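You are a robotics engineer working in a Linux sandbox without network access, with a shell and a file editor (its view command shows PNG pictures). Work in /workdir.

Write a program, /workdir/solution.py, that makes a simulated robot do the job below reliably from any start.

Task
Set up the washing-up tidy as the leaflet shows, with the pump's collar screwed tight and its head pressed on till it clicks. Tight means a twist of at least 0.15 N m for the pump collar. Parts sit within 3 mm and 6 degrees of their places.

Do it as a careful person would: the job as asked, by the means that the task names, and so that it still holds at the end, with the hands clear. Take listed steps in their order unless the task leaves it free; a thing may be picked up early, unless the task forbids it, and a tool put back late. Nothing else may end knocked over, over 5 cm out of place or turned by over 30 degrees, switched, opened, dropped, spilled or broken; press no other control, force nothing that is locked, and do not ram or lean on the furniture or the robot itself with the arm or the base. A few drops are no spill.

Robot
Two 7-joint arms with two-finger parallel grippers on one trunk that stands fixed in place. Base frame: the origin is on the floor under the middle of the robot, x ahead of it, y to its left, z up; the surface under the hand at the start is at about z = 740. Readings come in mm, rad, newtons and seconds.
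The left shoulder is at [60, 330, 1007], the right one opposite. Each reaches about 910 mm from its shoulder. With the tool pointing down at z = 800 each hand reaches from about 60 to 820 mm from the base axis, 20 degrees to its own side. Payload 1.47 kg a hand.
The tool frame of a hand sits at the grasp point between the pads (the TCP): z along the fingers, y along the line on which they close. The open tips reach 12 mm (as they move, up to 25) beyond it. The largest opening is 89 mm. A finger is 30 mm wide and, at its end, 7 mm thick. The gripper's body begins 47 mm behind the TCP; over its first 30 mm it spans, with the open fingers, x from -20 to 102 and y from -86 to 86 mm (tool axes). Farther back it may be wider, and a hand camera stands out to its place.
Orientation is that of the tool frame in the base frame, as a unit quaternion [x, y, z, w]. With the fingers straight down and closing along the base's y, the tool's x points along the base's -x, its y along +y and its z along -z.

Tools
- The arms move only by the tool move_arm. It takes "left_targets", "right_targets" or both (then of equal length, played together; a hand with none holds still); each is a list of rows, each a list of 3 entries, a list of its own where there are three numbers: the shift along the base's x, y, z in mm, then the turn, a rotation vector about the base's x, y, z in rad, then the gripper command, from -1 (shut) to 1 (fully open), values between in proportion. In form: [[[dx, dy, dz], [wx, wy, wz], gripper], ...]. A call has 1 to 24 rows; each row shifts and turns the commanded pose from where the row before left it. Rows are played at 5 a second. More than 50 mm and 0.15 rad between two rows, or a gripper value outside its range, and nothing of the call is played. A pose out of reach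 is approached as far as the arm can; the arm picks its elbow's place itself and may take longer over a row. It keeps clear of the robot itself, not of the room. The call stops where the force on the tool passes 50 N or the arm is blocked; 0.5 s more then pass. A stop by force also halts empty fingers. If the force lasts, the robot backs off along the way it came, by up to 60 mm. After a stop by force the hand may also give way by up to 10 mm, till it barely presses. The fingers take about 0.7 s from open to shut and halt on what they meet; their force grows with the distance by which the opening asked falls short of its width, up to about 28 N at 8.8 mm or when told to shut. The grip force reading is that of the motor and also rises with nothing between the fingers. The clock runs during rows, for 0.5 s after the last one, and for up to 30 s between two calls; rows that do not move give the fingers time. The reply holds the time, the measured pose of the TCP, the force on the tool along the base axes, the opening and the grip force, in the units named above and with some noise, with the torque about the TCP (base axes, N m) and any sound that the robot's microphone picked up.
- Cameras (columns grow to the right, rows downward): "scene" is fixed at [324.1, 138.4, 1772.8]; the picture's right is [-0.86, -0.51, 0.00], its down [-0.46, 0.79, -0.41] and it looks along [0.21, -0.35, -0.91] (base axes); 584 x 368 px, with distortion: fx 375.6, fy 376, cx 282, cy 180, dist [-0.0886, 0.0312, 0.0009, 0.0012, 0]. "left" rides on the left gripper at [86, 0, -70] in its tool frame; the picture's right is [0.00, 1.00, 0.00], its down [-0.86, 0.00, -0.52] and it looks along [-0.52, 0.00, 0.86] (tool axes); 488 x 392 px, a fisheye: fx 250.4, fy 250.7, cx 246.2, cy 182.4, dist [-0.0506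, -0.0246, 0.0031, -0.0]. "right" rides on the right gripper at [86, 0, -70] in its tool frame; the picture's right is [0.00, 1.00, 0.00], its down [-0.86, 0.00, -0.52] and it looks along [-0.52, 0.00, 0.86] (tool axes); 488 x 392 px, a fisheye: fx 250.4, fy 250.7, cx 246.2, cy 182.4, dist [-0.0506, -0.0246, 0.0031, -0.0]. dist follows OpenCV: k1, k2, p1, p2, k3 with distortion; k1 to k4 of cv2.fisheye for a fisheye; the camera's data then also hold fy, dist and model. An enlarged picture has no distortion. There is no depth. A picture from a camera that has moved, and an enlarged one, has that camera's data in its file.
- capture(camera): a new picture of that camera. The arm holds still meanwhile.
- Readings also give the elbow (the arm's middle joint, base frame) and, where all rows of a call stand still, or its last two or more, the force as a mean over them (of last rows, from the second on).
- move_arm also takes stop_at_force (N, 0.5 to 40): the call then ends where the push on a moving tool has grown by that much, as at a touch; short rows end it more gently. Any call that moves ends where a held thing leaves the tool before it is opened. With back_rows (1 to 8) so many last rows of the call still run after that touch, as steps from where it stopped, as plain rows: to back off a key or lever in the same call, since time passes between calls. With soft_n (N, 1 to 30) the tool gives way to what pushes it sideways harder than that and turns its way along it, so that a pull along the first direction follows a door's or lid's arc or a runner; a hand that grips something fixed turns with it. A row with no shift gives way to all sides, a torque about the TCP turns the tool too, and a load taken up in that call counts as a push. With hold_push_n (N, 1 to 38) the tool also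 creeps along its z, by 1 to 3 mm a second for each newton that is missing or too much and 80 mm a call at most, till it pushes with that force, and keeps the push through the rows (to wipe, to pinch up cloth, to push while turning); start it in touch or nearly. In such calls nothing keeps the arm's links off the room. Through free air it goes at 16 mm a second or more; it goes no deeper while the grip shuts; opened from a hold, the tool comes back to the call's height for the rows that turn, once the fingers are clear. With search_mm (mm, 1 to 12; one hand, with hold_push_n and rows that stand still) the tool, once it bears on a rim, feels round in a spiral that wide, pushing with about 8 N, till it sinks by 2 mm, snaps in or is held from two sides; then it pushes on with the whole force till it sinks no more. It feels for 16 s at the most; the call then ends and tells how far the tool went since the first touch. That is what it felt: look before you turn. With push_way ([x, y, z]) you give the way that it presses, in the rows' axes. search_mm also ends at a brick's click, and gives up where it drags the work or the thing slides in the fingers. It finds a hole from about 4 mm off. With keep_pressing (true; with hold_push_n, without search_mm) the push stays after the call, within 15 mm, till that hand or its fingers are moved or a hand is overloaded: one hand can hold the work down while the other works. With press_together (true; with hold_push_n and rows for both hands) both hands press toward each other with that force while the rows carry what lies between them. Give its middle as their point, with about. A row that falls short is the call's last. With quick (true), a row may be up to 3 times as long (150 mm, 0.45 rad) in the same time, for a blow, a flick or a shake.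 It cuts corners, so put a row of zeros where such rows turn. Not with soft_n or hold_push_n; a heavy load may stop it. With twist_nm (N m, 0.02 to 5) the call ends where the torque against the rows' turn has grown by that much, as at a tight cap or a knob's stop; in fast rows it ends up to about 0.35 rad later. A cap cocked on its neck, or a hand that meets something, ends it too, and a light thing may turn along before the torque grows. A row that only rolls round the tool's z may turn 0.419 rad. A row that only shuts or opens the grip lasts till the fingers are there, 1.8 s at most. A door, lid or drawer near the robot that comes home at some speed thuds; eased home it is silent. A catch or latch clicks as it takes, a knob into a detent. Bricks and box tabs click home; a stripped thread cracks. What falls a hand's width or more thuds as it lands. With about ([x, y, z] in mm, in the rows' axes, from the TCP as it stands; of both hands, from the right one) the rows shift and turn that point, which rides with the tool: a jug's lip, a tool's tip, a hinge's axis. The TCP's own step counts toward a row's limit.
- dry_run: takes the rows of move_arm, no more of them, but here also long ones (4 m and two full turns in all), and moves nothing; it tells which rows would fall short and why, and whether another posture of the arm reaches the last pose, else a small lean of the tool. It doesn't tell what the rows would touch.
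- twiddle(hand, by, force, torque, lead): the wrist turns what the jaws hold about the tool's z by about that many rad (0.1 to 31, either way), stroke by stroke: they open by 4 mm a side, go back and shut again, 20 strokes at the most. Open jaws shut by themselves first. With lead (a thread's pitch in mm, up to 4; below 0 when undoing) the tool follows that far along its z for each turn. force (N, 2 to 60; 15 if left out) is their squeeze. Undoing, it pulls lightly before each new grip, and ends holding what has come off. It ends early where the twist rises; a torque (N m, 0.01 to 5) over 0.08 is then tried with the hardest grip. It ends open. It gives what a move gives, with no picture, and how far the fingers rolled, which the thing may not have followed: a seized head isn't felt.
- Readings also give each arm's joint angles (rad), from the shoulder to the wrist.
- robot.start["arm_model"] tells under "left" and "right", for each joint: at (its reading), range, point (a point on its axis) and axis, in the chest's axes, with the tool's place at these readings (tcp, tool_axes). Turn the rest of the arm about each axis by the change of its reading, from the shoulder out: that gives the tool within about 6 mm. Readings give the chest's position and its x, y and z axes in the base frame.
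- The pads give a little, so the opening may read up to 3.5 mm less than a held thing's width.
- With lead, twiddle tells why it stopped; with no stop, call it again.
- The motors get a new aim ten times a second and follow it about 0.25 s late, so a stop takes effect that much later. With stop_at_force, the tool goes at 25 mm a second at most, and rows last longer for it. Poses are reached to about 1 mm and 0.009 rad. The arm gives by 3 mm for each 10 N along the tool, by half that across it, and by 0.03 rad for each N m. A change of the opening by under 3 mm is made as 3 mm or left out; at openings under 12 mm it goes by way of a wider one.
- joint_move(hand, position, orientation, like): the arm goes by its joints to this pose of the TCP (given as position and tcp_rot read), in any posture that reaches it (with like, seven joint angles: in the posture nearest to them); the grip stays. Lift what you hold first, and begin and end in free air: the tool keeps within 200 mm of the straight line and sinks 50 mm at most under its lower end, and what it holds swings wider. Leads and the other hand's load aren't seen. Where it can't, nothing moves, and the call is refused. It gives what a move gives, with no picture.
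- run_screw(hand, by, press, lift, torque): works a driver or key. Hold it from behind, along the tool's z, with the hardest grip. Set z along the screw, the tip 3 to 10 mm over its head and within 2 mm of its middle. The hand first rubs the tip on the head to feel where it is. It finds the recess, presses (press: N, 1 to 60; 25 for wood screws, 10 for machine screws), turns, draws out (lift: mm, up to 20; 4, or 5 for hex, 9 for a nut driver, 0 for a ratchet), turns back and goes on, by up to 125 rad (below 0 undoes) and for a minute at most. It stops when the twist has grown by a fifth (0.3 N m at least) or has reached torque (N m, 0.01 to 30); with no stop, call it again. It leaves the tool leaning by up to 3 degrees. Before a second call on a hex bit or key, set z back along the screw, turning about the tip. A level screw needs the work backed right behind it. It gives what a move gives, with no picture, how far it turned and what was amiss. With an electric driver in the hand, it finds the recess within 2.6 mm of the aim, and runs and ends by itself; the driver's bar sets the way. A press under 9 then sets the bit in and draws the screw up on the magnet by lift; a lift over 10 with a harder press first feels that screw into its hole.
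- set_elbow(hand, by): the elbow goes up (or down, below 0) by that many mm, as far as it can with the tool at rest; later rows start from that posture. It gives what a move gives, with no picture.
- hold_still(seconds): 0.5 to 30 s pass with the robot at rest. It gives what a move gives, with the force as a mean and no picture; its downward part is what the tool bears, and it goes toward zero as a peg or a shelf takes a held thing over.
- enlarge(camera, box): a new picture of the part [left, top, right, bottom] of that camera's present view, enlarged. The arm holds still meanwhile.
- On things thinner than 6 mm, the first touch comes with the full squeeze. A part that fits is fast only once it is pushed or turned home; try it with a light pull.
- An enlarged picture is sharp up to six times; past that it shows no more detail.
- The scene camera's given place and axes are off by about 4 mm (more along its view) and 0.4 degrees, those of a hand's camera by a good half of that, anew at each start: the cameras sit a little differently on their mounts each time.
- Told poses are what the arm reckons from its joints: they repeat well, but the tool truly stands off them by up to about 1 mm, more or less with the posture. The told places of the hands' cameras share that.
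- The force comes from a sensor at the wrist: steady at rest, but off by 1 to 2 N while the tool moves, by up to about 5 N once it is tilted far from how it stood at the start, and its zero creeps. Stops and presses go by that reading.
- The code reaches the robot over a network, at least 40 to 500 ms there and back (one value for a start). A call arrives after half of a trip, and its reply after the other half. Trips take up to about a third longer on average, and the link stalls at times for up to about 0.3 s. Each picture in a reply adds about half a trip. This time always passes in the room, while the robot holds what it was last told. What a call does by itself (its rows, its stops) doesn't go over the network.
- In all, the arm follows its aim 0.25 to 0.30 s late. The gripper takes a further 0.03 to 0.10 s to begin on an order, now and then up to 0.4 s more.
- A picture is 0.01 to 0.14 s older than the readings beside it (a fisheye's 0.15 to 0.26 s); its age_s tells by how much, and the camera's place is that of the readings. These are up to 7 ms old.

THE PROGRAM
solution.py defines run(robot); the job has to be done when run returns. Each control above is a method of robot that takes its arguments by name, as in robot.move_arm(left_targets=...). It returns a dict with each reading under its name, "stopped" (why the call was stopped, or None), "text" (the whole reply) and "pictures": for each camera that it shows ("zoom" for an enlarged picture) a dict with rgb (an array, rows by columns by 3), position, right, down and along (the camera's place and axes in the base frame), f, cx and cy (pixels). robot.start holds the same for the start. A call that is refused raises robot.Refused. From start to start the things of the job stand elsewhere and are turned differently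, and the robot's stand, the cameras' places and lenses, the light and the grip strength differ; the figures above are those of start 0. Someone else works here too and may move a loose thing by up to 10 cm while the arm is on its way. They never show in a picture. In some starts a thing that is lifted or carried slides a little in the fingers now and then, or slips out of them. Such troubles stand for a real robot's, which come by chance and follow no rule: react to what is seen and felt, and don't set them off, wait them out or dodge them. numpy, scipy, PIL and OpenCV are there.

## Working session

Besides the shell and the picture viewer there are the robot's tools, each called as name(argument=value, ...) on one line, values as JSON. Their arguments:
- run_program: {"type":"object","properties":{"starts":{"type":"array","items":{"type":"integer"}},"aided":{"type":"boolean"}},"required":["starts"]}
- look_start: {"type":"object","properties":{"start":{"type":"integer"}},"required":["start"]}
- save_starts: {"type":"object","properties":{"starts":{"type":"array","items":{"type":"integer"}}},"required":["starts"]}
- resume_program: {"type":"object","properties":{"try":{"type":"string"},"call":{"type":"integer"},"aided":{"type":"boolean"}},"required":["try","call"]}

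Start 0 reads:
t: 0.0
left_position: [374.7, 114.5, 1103.3]
left_tcp_rot: [0.0, 1.0, 0.0, 0.0]
left_wrist_force: [0.0, 0.0, 0.0]
left_torque: [0.0, 0.0, 0.0]
left_opening: 88.8
left_grasp_force: 0.1
left_joint angles: [1.052, -0.346, -0.365, 1.972, -0.122, 1.496, -2.423]
left_elbow: [50.2, 385.9, 1299.1]
right_position: [394.1, -242.2, 1112.2]
right_tcp_rot: [0.001, 1.0, 0.001, 0.001]
right_wrist_force: [0.0, 0.0, 0.0]
right_torque: [0.0, 0.0, 0.0]
right_opening: 88.8
right_grasp_force: 0.1
right_joint angles: [1.344, -0.672, -0.721, 2.021, -0.424, 1.649, -2.433]
right_elbow: [60.2, -486.1, 1260.9]
chest position: [-0.1, -0.1, 1006.9]
chest axes: [[1.0, 0.0004, 0.0], [-0.0004, 1.0, 0.0], [0.0, 0.0, 1.0]]
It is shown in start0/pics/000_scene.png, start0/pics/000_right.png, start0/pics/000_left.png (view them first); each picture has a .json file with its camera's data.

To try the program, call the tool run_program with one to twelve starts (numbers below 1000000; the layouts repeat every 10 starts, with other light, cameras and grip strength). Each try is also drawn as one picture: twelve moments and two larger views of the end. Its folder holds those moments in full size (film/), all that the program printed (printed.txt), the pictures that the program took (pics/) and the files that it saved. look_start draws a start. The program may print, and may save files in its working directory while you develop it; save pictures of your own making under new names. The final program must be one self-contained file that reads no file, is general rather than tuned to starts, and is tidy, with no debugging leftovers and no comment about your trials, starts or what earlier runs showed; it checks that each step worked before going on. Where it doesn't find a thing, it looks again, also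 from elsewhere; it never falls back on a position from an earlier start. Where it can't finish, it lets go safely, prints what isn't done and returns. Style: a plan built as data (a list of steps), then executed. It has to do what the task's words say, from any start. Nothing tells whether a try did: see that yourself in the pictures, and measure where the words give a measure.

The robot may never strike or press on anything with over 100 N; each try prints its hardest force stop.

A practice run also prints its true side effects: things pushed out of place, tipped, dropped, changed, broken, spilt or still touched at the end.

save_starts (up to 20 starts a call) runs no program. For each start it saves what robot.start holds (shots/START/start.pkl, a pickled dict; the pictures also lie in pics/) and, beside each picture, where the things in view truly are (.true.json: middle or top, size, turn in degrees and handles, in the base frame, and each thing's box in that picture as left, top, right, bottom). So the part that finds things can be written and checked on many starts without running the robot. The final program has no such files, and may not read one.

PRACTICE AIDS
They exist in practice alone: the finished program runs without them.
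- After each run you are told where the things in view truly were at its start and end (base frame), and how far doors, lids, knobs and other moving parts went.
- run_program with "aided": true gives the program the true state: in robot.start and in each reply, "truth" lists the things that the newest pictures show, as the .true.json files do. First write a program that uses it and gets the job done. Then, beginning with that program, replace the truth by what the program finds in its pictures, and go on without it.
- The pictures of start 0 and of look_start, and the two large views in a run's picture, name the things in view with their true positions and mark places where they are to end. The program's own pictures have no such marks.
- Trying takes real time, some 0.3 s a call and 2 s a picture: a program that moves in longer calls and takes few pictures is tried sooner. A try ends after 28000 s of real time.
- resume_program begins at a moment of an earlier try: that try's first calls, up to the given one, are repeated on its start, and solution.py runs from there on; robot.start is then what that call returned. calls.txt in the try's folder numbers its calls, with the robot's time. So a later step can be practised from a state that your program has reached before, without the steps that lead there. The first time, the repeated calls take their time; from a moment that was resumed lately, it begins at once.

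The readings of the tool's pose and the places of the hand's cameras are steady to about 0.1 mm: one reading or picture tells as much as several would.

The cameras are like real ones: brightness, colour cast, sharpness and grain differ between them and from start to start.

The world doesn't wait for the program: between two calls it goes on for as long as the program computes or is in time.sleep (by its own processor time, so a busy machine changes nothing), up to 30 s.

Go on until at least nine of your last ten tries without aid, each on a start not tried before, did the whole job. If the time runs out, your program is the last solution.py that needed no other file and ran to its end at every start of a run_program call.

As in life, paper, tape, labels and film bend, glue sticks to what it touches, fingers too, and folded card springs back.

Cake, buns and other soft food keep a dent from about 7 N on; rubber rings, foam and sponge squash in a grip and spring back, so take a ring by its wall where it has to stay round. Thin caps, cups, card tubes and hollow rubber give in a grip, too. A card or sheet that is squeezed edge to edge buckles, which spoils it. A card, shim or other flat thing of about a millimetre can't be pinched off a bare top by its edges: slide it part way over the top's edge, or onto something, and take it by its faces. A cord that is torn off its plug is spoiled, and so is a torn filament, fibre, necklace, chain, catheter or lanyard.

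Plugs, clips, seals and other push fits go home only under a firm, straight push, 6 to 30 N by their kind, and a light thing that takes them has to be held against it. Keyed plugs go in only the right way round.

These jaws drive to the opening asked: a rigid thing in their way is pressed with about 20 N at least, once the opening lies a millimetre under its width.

```bash
cd /workdir; ls -laR . | head -50; for f in start0/pics/*.json; do echo $f; cat $f; echo; done; nproc; free -g; python3 -c "import cv2, scipy, numpy; print(cv2.__version__, scipy.__version__, numpy.__version__)"; pip list 2>/dev/null
```

```text
.:
total 16
drwxr-xr-x  4 agent agent 4096 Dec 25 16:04 .
drwxr-xr-x 22 root  root  4096 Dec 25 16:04 ..
drwxr-xr-x  2 agent agent 4096 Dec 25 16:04 pics
drwxr-xr-x  3 agent agent 4096 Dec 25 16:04 start0

./pics:
total 8
drwxr-xr-x 2 agent agent 4096 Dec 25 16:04 .
drwxr-xr-x 4 agent agent 4096 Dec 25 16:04 ..

./start0:
total 12
drwxr-xr-x 3 agent agent 4096 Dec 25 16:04 .
drwxr-xr-x 4 agent agent 4096 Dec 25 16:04 ..
drwxr-xr-x 2 agent agent 4096 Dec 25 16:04 pics

./start0/pics:
total 788
drwxr-xr-x 2 agent agent   4096 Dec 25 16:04 .
drwxr-xr-x 3 agent agent   4096 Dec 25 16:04 ..
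-rw-r--r-- 1 agent agent    267 Jan  1  1970 000_left.json
-rw-r--r-- 1 agent agent 219544 Jan  1  1970 000_left.png
-rw-r--r-- 1 agent agent    269 Jan  1  1970 000_right.json
-rw-r--r-- 1 agent agent 259390 Jan  1  1970 000_right.png
-rw-r--r-- 1 agent agent    274 Jan  1  1970 000_scene.json
-rw-r--r-- 1 agent agent 301640 Jan  1  1970 000_scene.png
start0/pics/000_left.json
{"position": [289.0, 114.5, 1173.6], "right": [-0.0011, 1.0, 0.0007], "down": [0.8567, 0.0006, 0.5158], "along": [0.5158, 0.0012, -0.8567], "f": 250.4, "cx": 246.2, "cy": 182.4, "fy": 250.7, "dist": [-0.0506, -0.0246, 0.0031, -0.0], "model": "fisheye", "age_s": 0.24}
start0/pics/000_right.json
{"position": [309.0, -242.2, 1182.2], "right": [0.0007, 1.0, 0.0013], "down": [0.8556, -0.0014, 0.5177], "along": [0.5177, 0.0008, -0.8556], "f": 250.4, "cx": 246.2, "cy": 182.4, "fy": 250.7, "dist": [-0.0506, -0.0246, 0.0031, -0.0], "model": "fisheye", "age_s": 0.163}
start0/pics/000_scene.json
{"position": [324.1, 138.4, 1772.8], "right": [-0.8616, -0.5076, 0.0], "down": [-0.464, 0.7876, -0.4055], "along": [0.2058, -0.3494, -0.9141], "f": 375.6, "cx": 282.0, "cy": 180.0, "fy": 376.0, "dist": [-0.0886, 0.0312, 0.0009, 0.0012, 0], "model": "radial", "age_s": 0.101}
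2
               total        used        free      shared  buff/cache   available
Mem:               3           0           3           0           0           3
Swap:              0           0           0
4.12.0 1.16.1 2.3.5
```

View /workdir/start0/pics/000_scene.png

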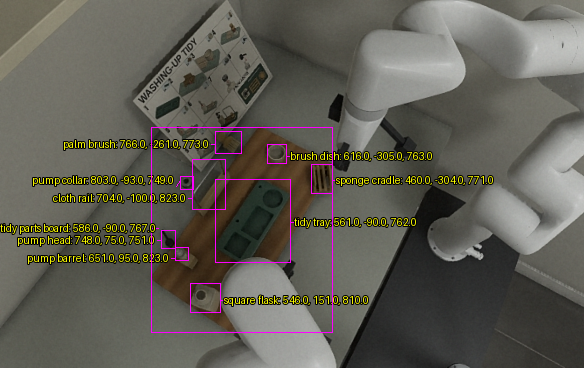

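View /workdir/start0/pics/000_right.png

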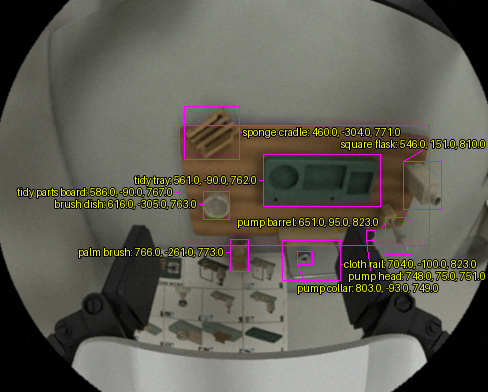

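View /workdir/start0/pics/000_left.png

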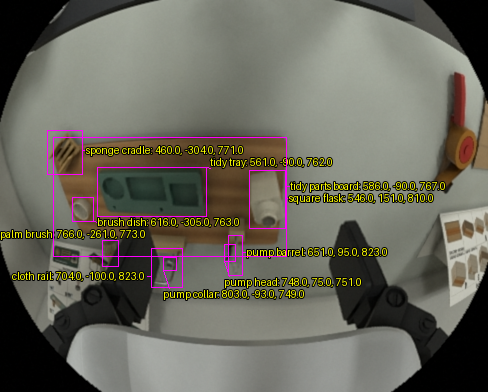

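save_starts(starts=[0,1,2,3,4,5,6,7,8,9])

```text
shots/0: start.pkl, pics/000_scene.true.json, pics/000_right.true.json, pics/000_left.true.json
shots/1: start.pkl, pics/000_scene.true.json, pics/000_right.true.json, pics/000_left.true.json
shots/2: start.pkl, pics/000_scene.true.json, pics/000_right.true.json, pics/000_left.true.json
shots/3: start.pkl, pics/000_scene.true.json, pics/000_right.true.json, pics/000_left.true.json
shots/4: start.pkl, pics/000_scene.true.json, pics/000_right.true.json, pics/000_left.true.json
shots/5: start.pkl, pics/000_scene.true.json, pics/000_right.true.json, pics/000_left.true.json
shots/6: start.pkl, pics/000_scene.true.json, pics/000_right.true.json, pics/000_left.true.json
shots/7: start.pkl, pics/000_scene.true.json, pics/000_right.true.json, pics/000_left.true.json
shots/8: start.pkl, pics/000_scene.true.json, pics/000_right.true.json, pics/000_left.true.json
shots/9: start.pkl, pics/000_scene.true.json, pics/000_right.true.json, pics/000_left.true.json
```

```bash
cd /workdir; cat > solution.py <<'EOF'
import numpy as np, json
from PIL import Image
def run(robot):
    s = robot.start
    for k,v in s.items():
        if k not in ('pictures',):
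            print(k, repr(v)[:6000])
    print({k:(list(v.keys())) for k,v in s['pictures'].items()})
    for box in ([120,0,290,170],[130,50,210,130],[190,0,270,80],[190,60,280,150],[140,110,360,330],[200,170,300,270],[150,210,250,320],[170,120,260,215],[255,130,345,205]):
        r = robot.enlarge(camera='scene', box=box)
        print(r['text'])
        print({k:(v if k!='rgb' else v.shape) for k,v in r['pictures']['zoom'].items()})
EOF
```

```text
(no output)
```

run_program(starts=[0], aided=true)

```text
start 0: the program ran to its end; ended at 2 s after 9 calls; force stops 0; side effects: none; picture: runs/002_start0/film.png
truly, at the start (base frame, mm): sponge cradle middle [460.0, -304.0, 771.0], turned 124.0 degrees; brush dish middle [616.0, -305.0, 763.0], turned -90.0 degrees; palm brush middle [766.0, -261.0, 773.0], turned -93.0 degrees; square flask middle [546.0, 151.0, 810.0], turned -166.0 degrees; pump barrel middle [651.0, 95.0, 823.0], turned -90.0 degrees; cloth rail middle [704.0, -100.0, 823.0], turned -90.0 degrees; pump collar middle [803.0, -93.0, 749.0], turned -58.0 degrees; pump head middle [748.0, 75.0, 751.0], turned -24.0 degrees; tidy tray middle [561.0, -90.0, 762.0], turned -90.0 degrees; tidy parts board middle [586.0, -90.0, 767.0], turned -90.0 degrees
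truly, at the end (base frame, mm): sponge cradle middle [460.0, -304.0, 771.0], turned 124.0 degrees; brush dish middle [616.0, -305.0, 763.0], turned -90.0 degrees; palm brush middle [766.0, -261.0, 773.0], turned -93.0 degrees; square flask middle [546.0, 151.0, 810.0], turned -166.0 degrees; pump barrel middle [651.0, 95.0, 823.0], turned -90.0 degrees; cloth rail middle [704.0, -100.0, 823.0], turned -90.0 degrees; pump collar middle [803.0, -93.0, 749.0], turned -58.0 degrees; pump head middle [748.0, 75.0, 751.0], turned -24.0 degrees; tidy tray middle [561.0, -90.0, 762.0], turned -90.0 degrees; tidy parts board middle [586.0, -90.0, 767.0], turned -90.0 degrees
, 'f': 791.9, 'cx': 460.6, 'cy': 393.2, 'age_s': 0.111, 'rgb': (372, 584, 3)}
4.48 times; it has an f, cx and cy of its own
{'position': array([ 324.1,  138.4, 1772.8]), 'right': array([-0.8616, -0.5076,  0.    ]), 'down': array([-0.464 ,  0.7876, -0.4055]), 'along': array([ 0.2058, -0.3494, -0.9141]), 'f': 1683.6, 'cx': 803.9, 'cy': 597.5, 'age_s': 0.104, 'rgb': (372, 584, 3)}
4.43 times; it has an f, cx and cy of its own
{'position': array([ 324.1,  138.4, 1772.8]), 'right': array([-0.8616, -0.5076,  0.    ]), 'down': array([-0.464 ,  0.7876, -0.4055]), 'along': array([ 0.2058, -0.3494, -0.9141]), 'f': 1664.2, 'cx': 528.2, 'cy': 817.9, 'age_s': 0.121, 'rgb': (372, 584, 3)}
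4.05 times; it has an f, cx and cy of its own
{'position': array([ 324.1,  138.4, 1772.8]), 'right': array([-0.8616, -0.5076,  0.    ]), 'down': array([-0.464 ,  0.7876, -0.4055]), 'along': array([ 0.2058, -0.3494, -0.9141]), 'f': 1522.5, 'cx': 485.5, 'cy': 493.6, 'age_s': 0.114, 'rgb': (372, 584, 3)}
1.66 times; it has an f, cx and cy of its own
{'position': array([ 324.1,  138.4, 1772.8]), 'right': array([-0.8616, -0.5076,  0.    ]), 'down': array([-0.464 ,  0.7876, -0.4055]), 'along': array([ 0.2058, -0.3494, -0.9141]), 'f': 621.9, 'cx': 347.0, 'cy': 117.7, 'age_s': 0.108, 'rgb': (372, 584, 3)}
3.70 times; it has an f, cx and cy of its own
{'position': array([ 324.1,  138.4, 1772.8]), 'right': array([-0.8616, -0.5076,  0.    ]), 'down': array([-0.464 ,  0.7876, -0.4055]), 'along': array([ 0.2058, -0.3494, -0.9141]), 'f': 1388.3, 'cx': 411.6, 'cy': 37.0, 'age_s': 0.125, 'rgb': (372, 584, 3)}
3.30 times; it has an f, cx and cy of its own
{'position': array([ 324.1,  138.4, 1772.8]), 'right': array([-0.8616, -0.5076,  0.    ]), 'down': array([-0.464 ,  0.7876, -0.4055]), 'along': array([ 0.2058, -0.3494, -0.9141]), 'f': 1238.1, 'cx': 567.4, 'cy': -98.8, 'age_s': 0.128, 'rgb': (372, 584, 3)}
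3.88 times; it has an f, cx and cy of its own
{'position': array([ 324.1,  138.4, 1772.8]), 'right': array([-0.8616, -0.5076,  0.    ]), 'down': array([-0.464 ,  0.7876, -0.4055]), 'along': array([ 0.2058, -0.3494, -0.9141]), 'f': 1458.2, 'cx': 554.6, 'cy': 235.3, 'age_s': 0.121, 'rgb': (372, 584, 3)}
4.95 times; it has an f, cx and cy of its own
{'position': array([ 324.1,  138.4, 1772.8]), 'right': array([-0.8616, -0.5076,  0.    ]), 'down': array([-0.464 ,  0.7876, -0.4055]), 'along': array([ 0.2058, -0.3494, -0.9141]), 'f': 1858.6, 'cx': 202.5, 'cy': 248.2, 'age_s': 0.125, 'rgb': (372, 584, 3)}
```

```bash
cd /workdir; ls -R runs | head -60; cut -c1-3500 runs/002_start0/printed.txt | head -40; cat shots/0/pics/000_scene.true.json
```

```text
runs:
002_start0

runs/002_start0:
calls.txt
film
film.png
pics
printed.txt
solution.py

runs/002_start0/film:
00_0s.png
01_0s.png
02_0s.png
03_0s.png
04_0s.png
05_0s.png
06_2s.png
07_2s.png
08_2s.png
09_2s.png
10_2s.png
11_2s.png

runs/002_start0/pics:
000_left.json
000_left.png
000_right.json
000_right.png
000_scene.json
000_scene.png
001_zoom.json
001_zoom.png
002_zoom.json
002_zoom.png
003_zoom.json
003_zoom.png
004_zoom.json
004_zoom.png
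005_zoom.json
005_zoom.png
006_zoom.json
006_zoom.png
007_zoom.json
007_zoom.png
008_zoom.json
008_zoom.png
009_zoom.json
009_zoom.png
stopped None
text 't: 0.0\nleft_position: [374.7, 114.5, 1103.3]\nleft_tcp_rot: [0.0, 1.0, 0.0, 0.0]\nleft_wrist_force: [0.0, 0.0, 0.0]\nleft_torque: [0.0, 0.0, 0.0]\nleft_opening: 88.8\nleft_grasp_force: 0.1\nleft_joint angles: [1.052, -0.346, -0.365, 1.972, -0.122, 1.496, -2.423]\nleft_elbow: [50.2, 385.9, 1299.1]\nright_position: [394.1, -242.2, 1112.2]\nright_tcp_rot: [0.001, 1.0, 0.001, 0.001]\nright_wrist_force: [0.0, 0.0, 0.0]\nright_torque: [0.0, 0.0, 0.0]\nright_opening: 88.8\nright_grasp_force: 0.1\nright_joint angles: [1.344, -0.672, -0.721, 2.021, -0.424, 1.649, -2.433]\nright_elbow: [60.2, -486.1, 1260.9]\nchest position: [-0.1, -0.1, 1006.9]\nchest axes: [[1.0, 0.0004, 0.0], [-0.0004, 1.0, 0.0], [0.0, 0.0, 1.0]]'
t 0.0
left_position [374.7, 114.5, 1103.3]
left_tcp_rot [0.0, 1.0, 0.0, 0.0]
left_wrist_force [0.0, 0.0, 0.0]
left_torque [0.0, 0.0, 0.0]
left_opening 88.8
left_grasp_force 0.1
left_joint angles [1.052, -0.346, -0.365, 1.972, -0.122, 1.496, -2.423]
left_elbow [50.2, 385.9, 1299.1]
right_position [394.1, -242.2, 1112.2]
right_tcp_rot [0.001, 1.0, 0.001, 0.001]
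right_wrist_force [0.0, 0.0, 0.0]
right_torque [0.0, 0.0, 0.0]
right_opening 88.8
right_grasp_force 0.1
right_joint angles [1.344, -0.672, -0.721, 2.021, -0.424, 1.649, -2.433]
right_elbow [60.2, -486.1, 1260.9]
chest position [-0.1, -0.1, 1006.9]
chest axes [[1.0, 0.0004, 0.0], [-0.0004, 1.0, 0.0], [0.0, 0.0, 1.0]]
truth [{'name': 'sponge cradle', 'centre': [460.0, -304.0, 771.0], 'size': [82.0, 54.0, 42.0], 'yaw': 124.0, 'tilt': 0, 'foot_top_z': [750.0, 792.0]}, {'name': 'brush dish', 'centre': [616.0, -305.0, 763.0], 'size': [54.0, 54.0, 26.0], 'yaw': -90.0, 'tilt': 0, 'foot_top_z': [750.0, 776.0]}, {'name': 'palm brush', 'centre': [766.0, -261.0, 773.0], 'size': [42.0, 42.0, 72.0], 'yaw': -93.0, 'tilt': 67, 'foot_top_z': [736.0, 810.0]}, {'name': 'square flask', 'centre': [546.0, 151.0, 810.0], 'size': [52.0, 52.0, 120.0], 'yaw': -166.0, 'tilt': 0, 'foot_top_z': [750.0, 870.0]}, {'name': 'pump barrel', 'centre': [651.0, 95.0, 823.0], 'size': [26.0, 26.0, 139.0], 'yaw': -90.0, 'tilt': 0, 'foot_top_z': [754.0, 893.0]}, {'name': 'cloth rail', 'centre': [704.0, -100.0, 823.0], 'size': [128.0, 6.0, 139.0], 'yaw': -90.0, 'tilt': 0, 'foot_top_z': [754.0, 893.0]}, {'name': 'pump collar', 'centre': [803.0, -93.0, 749.0], 'size': [36.0, 36.0, 18.0], 'yaw': -58.0, 'tilt': 0, 'foot_top_z': [740.0, 758.0]}, {'name': 'pump head', 'centre': [748.0, 75.0, 751.0], 'size': [59.0, 24.0, 22.0], 'yaw': -24.0, 'tilt': 0, 'foot_top_z': [740.0, 762.0]}, {'name': 'tidy tray', 'centre': [561.0, -90.0, 762.0], 'size': [240.0, 104.0, 24.0], 'yaw': -90.0, 'tilt': 0, 'foot_top_z': [750.0, 774.0]}, {'name': 'tidy parts board', 'centre': [586.0, -90.0, 767.0], 'size': [560.0, 270.0, 54.0], 'yaw': -90.0, 'tilt': 0, 'foot_top_z': [740.0, 794.0]}]
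arm_model {'left': {'at': [1.05313, -0.34645, -0.3639, 1.97222, -0.12165, 1.49627, -2.42304], 'range': [[-3.05433, 3.05433], [-2.02458, 2.05949], [-3.05433, 3.05433], [-0.05236, 3.15905], [-3.05433, 3.05433], [-1.65806, 3.10669], [-3.05433, 3.05433]], 'point': [[60.0, 330.0, 0.0], [60.0, 330.0, 0.0], [10.8, 416.4, 275.6], [49.9, 385.6, 292.3], [317.5, 164.1, 343.1], [317.5, 164.1, 343.1], [374.7, 114.1, 246.0]], 'axis': [[0.0, 0.0, -1.0], [0.869, 0.4948, 0.0], [0.168, -0.295, -0.9406], [0.6464, 0.7534, -0.1208], [-0.7507, 0.6563, 0.0755], [0.6582, 0.7529, 0.0001], [0.0007, -0.0007, 1.0]], 'slides': [False, False, False, False, False, False, False], 'tcp': [374.6, 114.2, 96.2], 'tool_axes': [[-1.0, -0.0001, 0.0007], [-0.0001, 1.0, 0.0007], [-0.0007, 0.0007, -1.0]]}, 'right': {'at': [1.34443, -0.67248, -0.7203, 2.02161, -0.42499, 1.64969, -2.43334], 'range': [[-3.05433, 3.05433], [-2.02458, 2.05949], [-3.05433, 3.05433], [-0.05236, 3.15905], [-3.05433, 3.05433], [-1.65806, 3.10669], [-3.05433, 3.05433]], 'point': [[60.0, -330.0, 0.0], [60.0, -330.0, 0.0], [19.0, -507.9, 229.2], [59.7, -485.5, 253.8], [335.8, -292.0, 351.8], [335.8, -292.0, 351.8], [393.8, -242.6, 254.9]], 'axis': [[0.0, 0.0, 1.0], [-0.9745, 0.2245, 0.0], [-0.1398, -0.607, 0.7823], [-0.6165, 0.6716, 0.4109], [0.7583, 0.6469, 0.0806], [-0.649, 0.7608, -0.0001], [0.0014, 0.0011, -1.0]], 'slides': [False, False, False, False, False, False, False], 'tcp': [394.0, -242.4, 105.1], 'tool_axes': [[-1.0, 0.002, -0.0014], [0.002, 1.0, 0.0011], [0.0014, 0.0011, -1.0]]}}
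{'scene': ['position', 'right', 'down', 'along', 'f', 'cx', 'cy', 'fy', 'dist', 'model', 'age_s', 'rgb'], 'right': ['position', 'right', 'down', 'along', 'f', 'cx', 'cy', 'fy', 'dist', 'model', 'age_s', 'rgb'], 'left': ['position', 'right', 'down', 'along', 'f', 'cx', 'cy', 'fy', 'dist', 'model', 'age_s', 'rgb']}
2.11 times; it has an f, cx and cy of its own
{'position': array([ 324.1,  138.4, 1772.8]), 'right': array([-0.8616, -0.5076,  0.    ]), 'down': array([-0.464 ,  0.7876, -0.4055]), 'along': array([ 0.2058, -0.3494, -0.9141]), 'f': 791.9, 'cx': 460.6, 'cy': 393.2, 'age_s': 0.111, 'rgb': (372, 584, 3)}
4.48 times; it has an f, cx and cy of its own
{'position': array([ 324.1,  138.4, 1772.8]), 'right': array([-0.8616, -0.5076,  0.    ]), 'down': array([-0.464 ,  0.7876, -0.4055]), 'along': array([ 0.2058, -0.3494, -0.9141]), 'f': 1683.6, 'cx': 803.9, 'cy': 597.5, 'age_s': 0.104, 'rgb': (372, 584, 3)}
4.43 times; it has an f, cx and cy of its own
{'position': array([ 324.1,  138.4, 1772.8]), 'right': array([-0.8616, -0.5076,  0.    ]), 'down': array([-0.464 ,  0.7876, -0.4055]), 'along': array([ 0.2058, -0.3494, -0.9141]), 'f': 1664.2, 'cx': 528.2, 'cy': 817.9, 'age_s': 0.121, 'rgb': (372, 584, 3)}
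4.05 times; it has an f, cx and cy of its own
{'position': array([ 324.1,  138.4, 1772.8]), 'right': array([-0.8616, -0.5076,  0.    ]), 'down': array([-0.464 ,  0.7876, -0.4055]), 'along': array([ 0.2058, -0.3494, -0.9141]), 'f': 1522.5, 'cx': 485.5, 'cy': 493.6, 'age_s': 0.114, 'rgb': (372, 584, 3)}
1.66 times; it has an f, cx and cy of its own
{'position': array([ 324.1,  138.4, 1772.8]), 'right': array([-0.8616, -0.5076,  0.    ]), 'down': array([-0.464 ,  0.7876, -0.4055]), 'along': array([ 0.2058, -0.3494, -0.9141]), 'f': 621.9, 'cx': 347.0, 'cy': 117.7, 'age_s': 0.108, 'rgb': (372, 584, 3)}
3.70 times; it has an f, cx and cy of its own
{'position': array([ 324.1,  138.4, 1772.8]), 'right': array([-0.8616, -0.5076,  0.    ]), 'down': array([-0.464 ,  0.7876, -0.4055]), 'along': array([ 0.2058, -0.3494, -0.9141]), 'f': 1388.3, 'cx': 411.6, 'cy': 37.0, 'age_s': 0.125, 'rgb': (372, 584, 3)}
3.30 times; it has an f, cx and cy of its own
{'position': array([ 324.1,  138.4, 1772.8]), 'right': array([-0.8616, -0.5076,  0.    ]), 'down': array([-0.464 ,  0.7876, -0.4055]), 'along': array([ 0.2058, -0.3494, -0.9141]), 'f': 1238.1, 'cx': 567.4, 'cy': -98.8, 'age_s': 0.128, 'rgb': (372, 584, 3)}
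3.88 times; it has an f, cx and cy of its own
{'position': array([ 324.1,  138.4, 1772.8]), 'right': array([-0.8616, -0.5076,  0.    ]), 'down': array([-0.464 ,  0.7876, -0.4055]), 'along': array([ 0.2058, -0.3494, -0.9141]), 'f': 1458.2, 'cx': 554.6, 'cy': 235.3, 'age_s': 0.121, 'rgb': (372, 584, 3)}
{"time_s": 0.0, "things": [{"name": "sponge cradle", "centre": [460.0, -304.0, 771.0], "size": [82.0, 54.0, 42.0], "yaw": 124.0, "tilt": 0, "foot_top_z": [750.0, 792.0], "box": [311, 164, 332, 193]}, {"name": "brush dish", "centre": [616.0, -305.0, 763.0], "size": [54.0, 54.0, 26.0], "yaw": -90.0, "tilt": 0, "foot_top_z": [750.0, 776.0], "box": [267, 144, 286, 163]}, {"name": "palm brush", "centre": [766.0, -261.0, 773.0], "size": [42.0, 42.0, 72.0], "yaw": -93.0, "tilt": 67, "foot_top_z": [736.0, 810.0], "box": [215, 131, 241, 153]}, {"name": "square flask", "centre": [546.0, 151.0, 810.0], "size": [52.0, 52.0, 120.0], "yaw": -166.0, "tilt": 0, "foot_top_z": [750.0, 870.0], "box": [190, 283, 220, 312]}, {"name": "pump barrel", "centre": [651.0, 95.0, 823.0], "size": [26.0, 26.0, 139.0], "yaw": -90.0, "tilt": 0, "foot_top_z": [754.0, 893.0], "box": [175, 247, 188, 260]}, {"name": "cloth rail", "centre": [704.0, -100.0, 823.0], "size": [128.0, 6.0, 139.0], "yaw": -90.0, "tilt": 0, "foot_top_z": [754.0, 893.0], "box": [192, 159, 225, 209]}, {"name": "pump collar", "centre": [803.0, -93.0, 749.0], "size": [36.0, 36.0, 18.0], "yaw": -58.0, "tilt": 0, "foot_top_z": [740.0, 758.0], "box": [180, 176, 193, 189]}, {"name": "pump head", "centre": [748.0, 75.0, 751.0], "size": [59.0, 24.0, 22.0], "yaw": -24.0, "tilt": 0, "foot_top_z": [740.0, 762.0], "box": [161, 230, 175, 248]}, {"name": "tidy tray", "centre": [561.0, -90.0, 762.0], "size": [240.0, 104.0, 24.0], "yaw": -90.0, "tilt":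 0, "foot_top_z": [750.0, 774.0], "box": [215, 179, 290, 262]}, {"name": "tidy parts board", "centre": [586.0, -90.0, 767.0], "size": [560.0, 270.0, 54.0], "yaw": -90.0, "tilt": 0, "foot_top_z": [740.0, 794.0], "box": [151, 127, 332, 332]}]}
```

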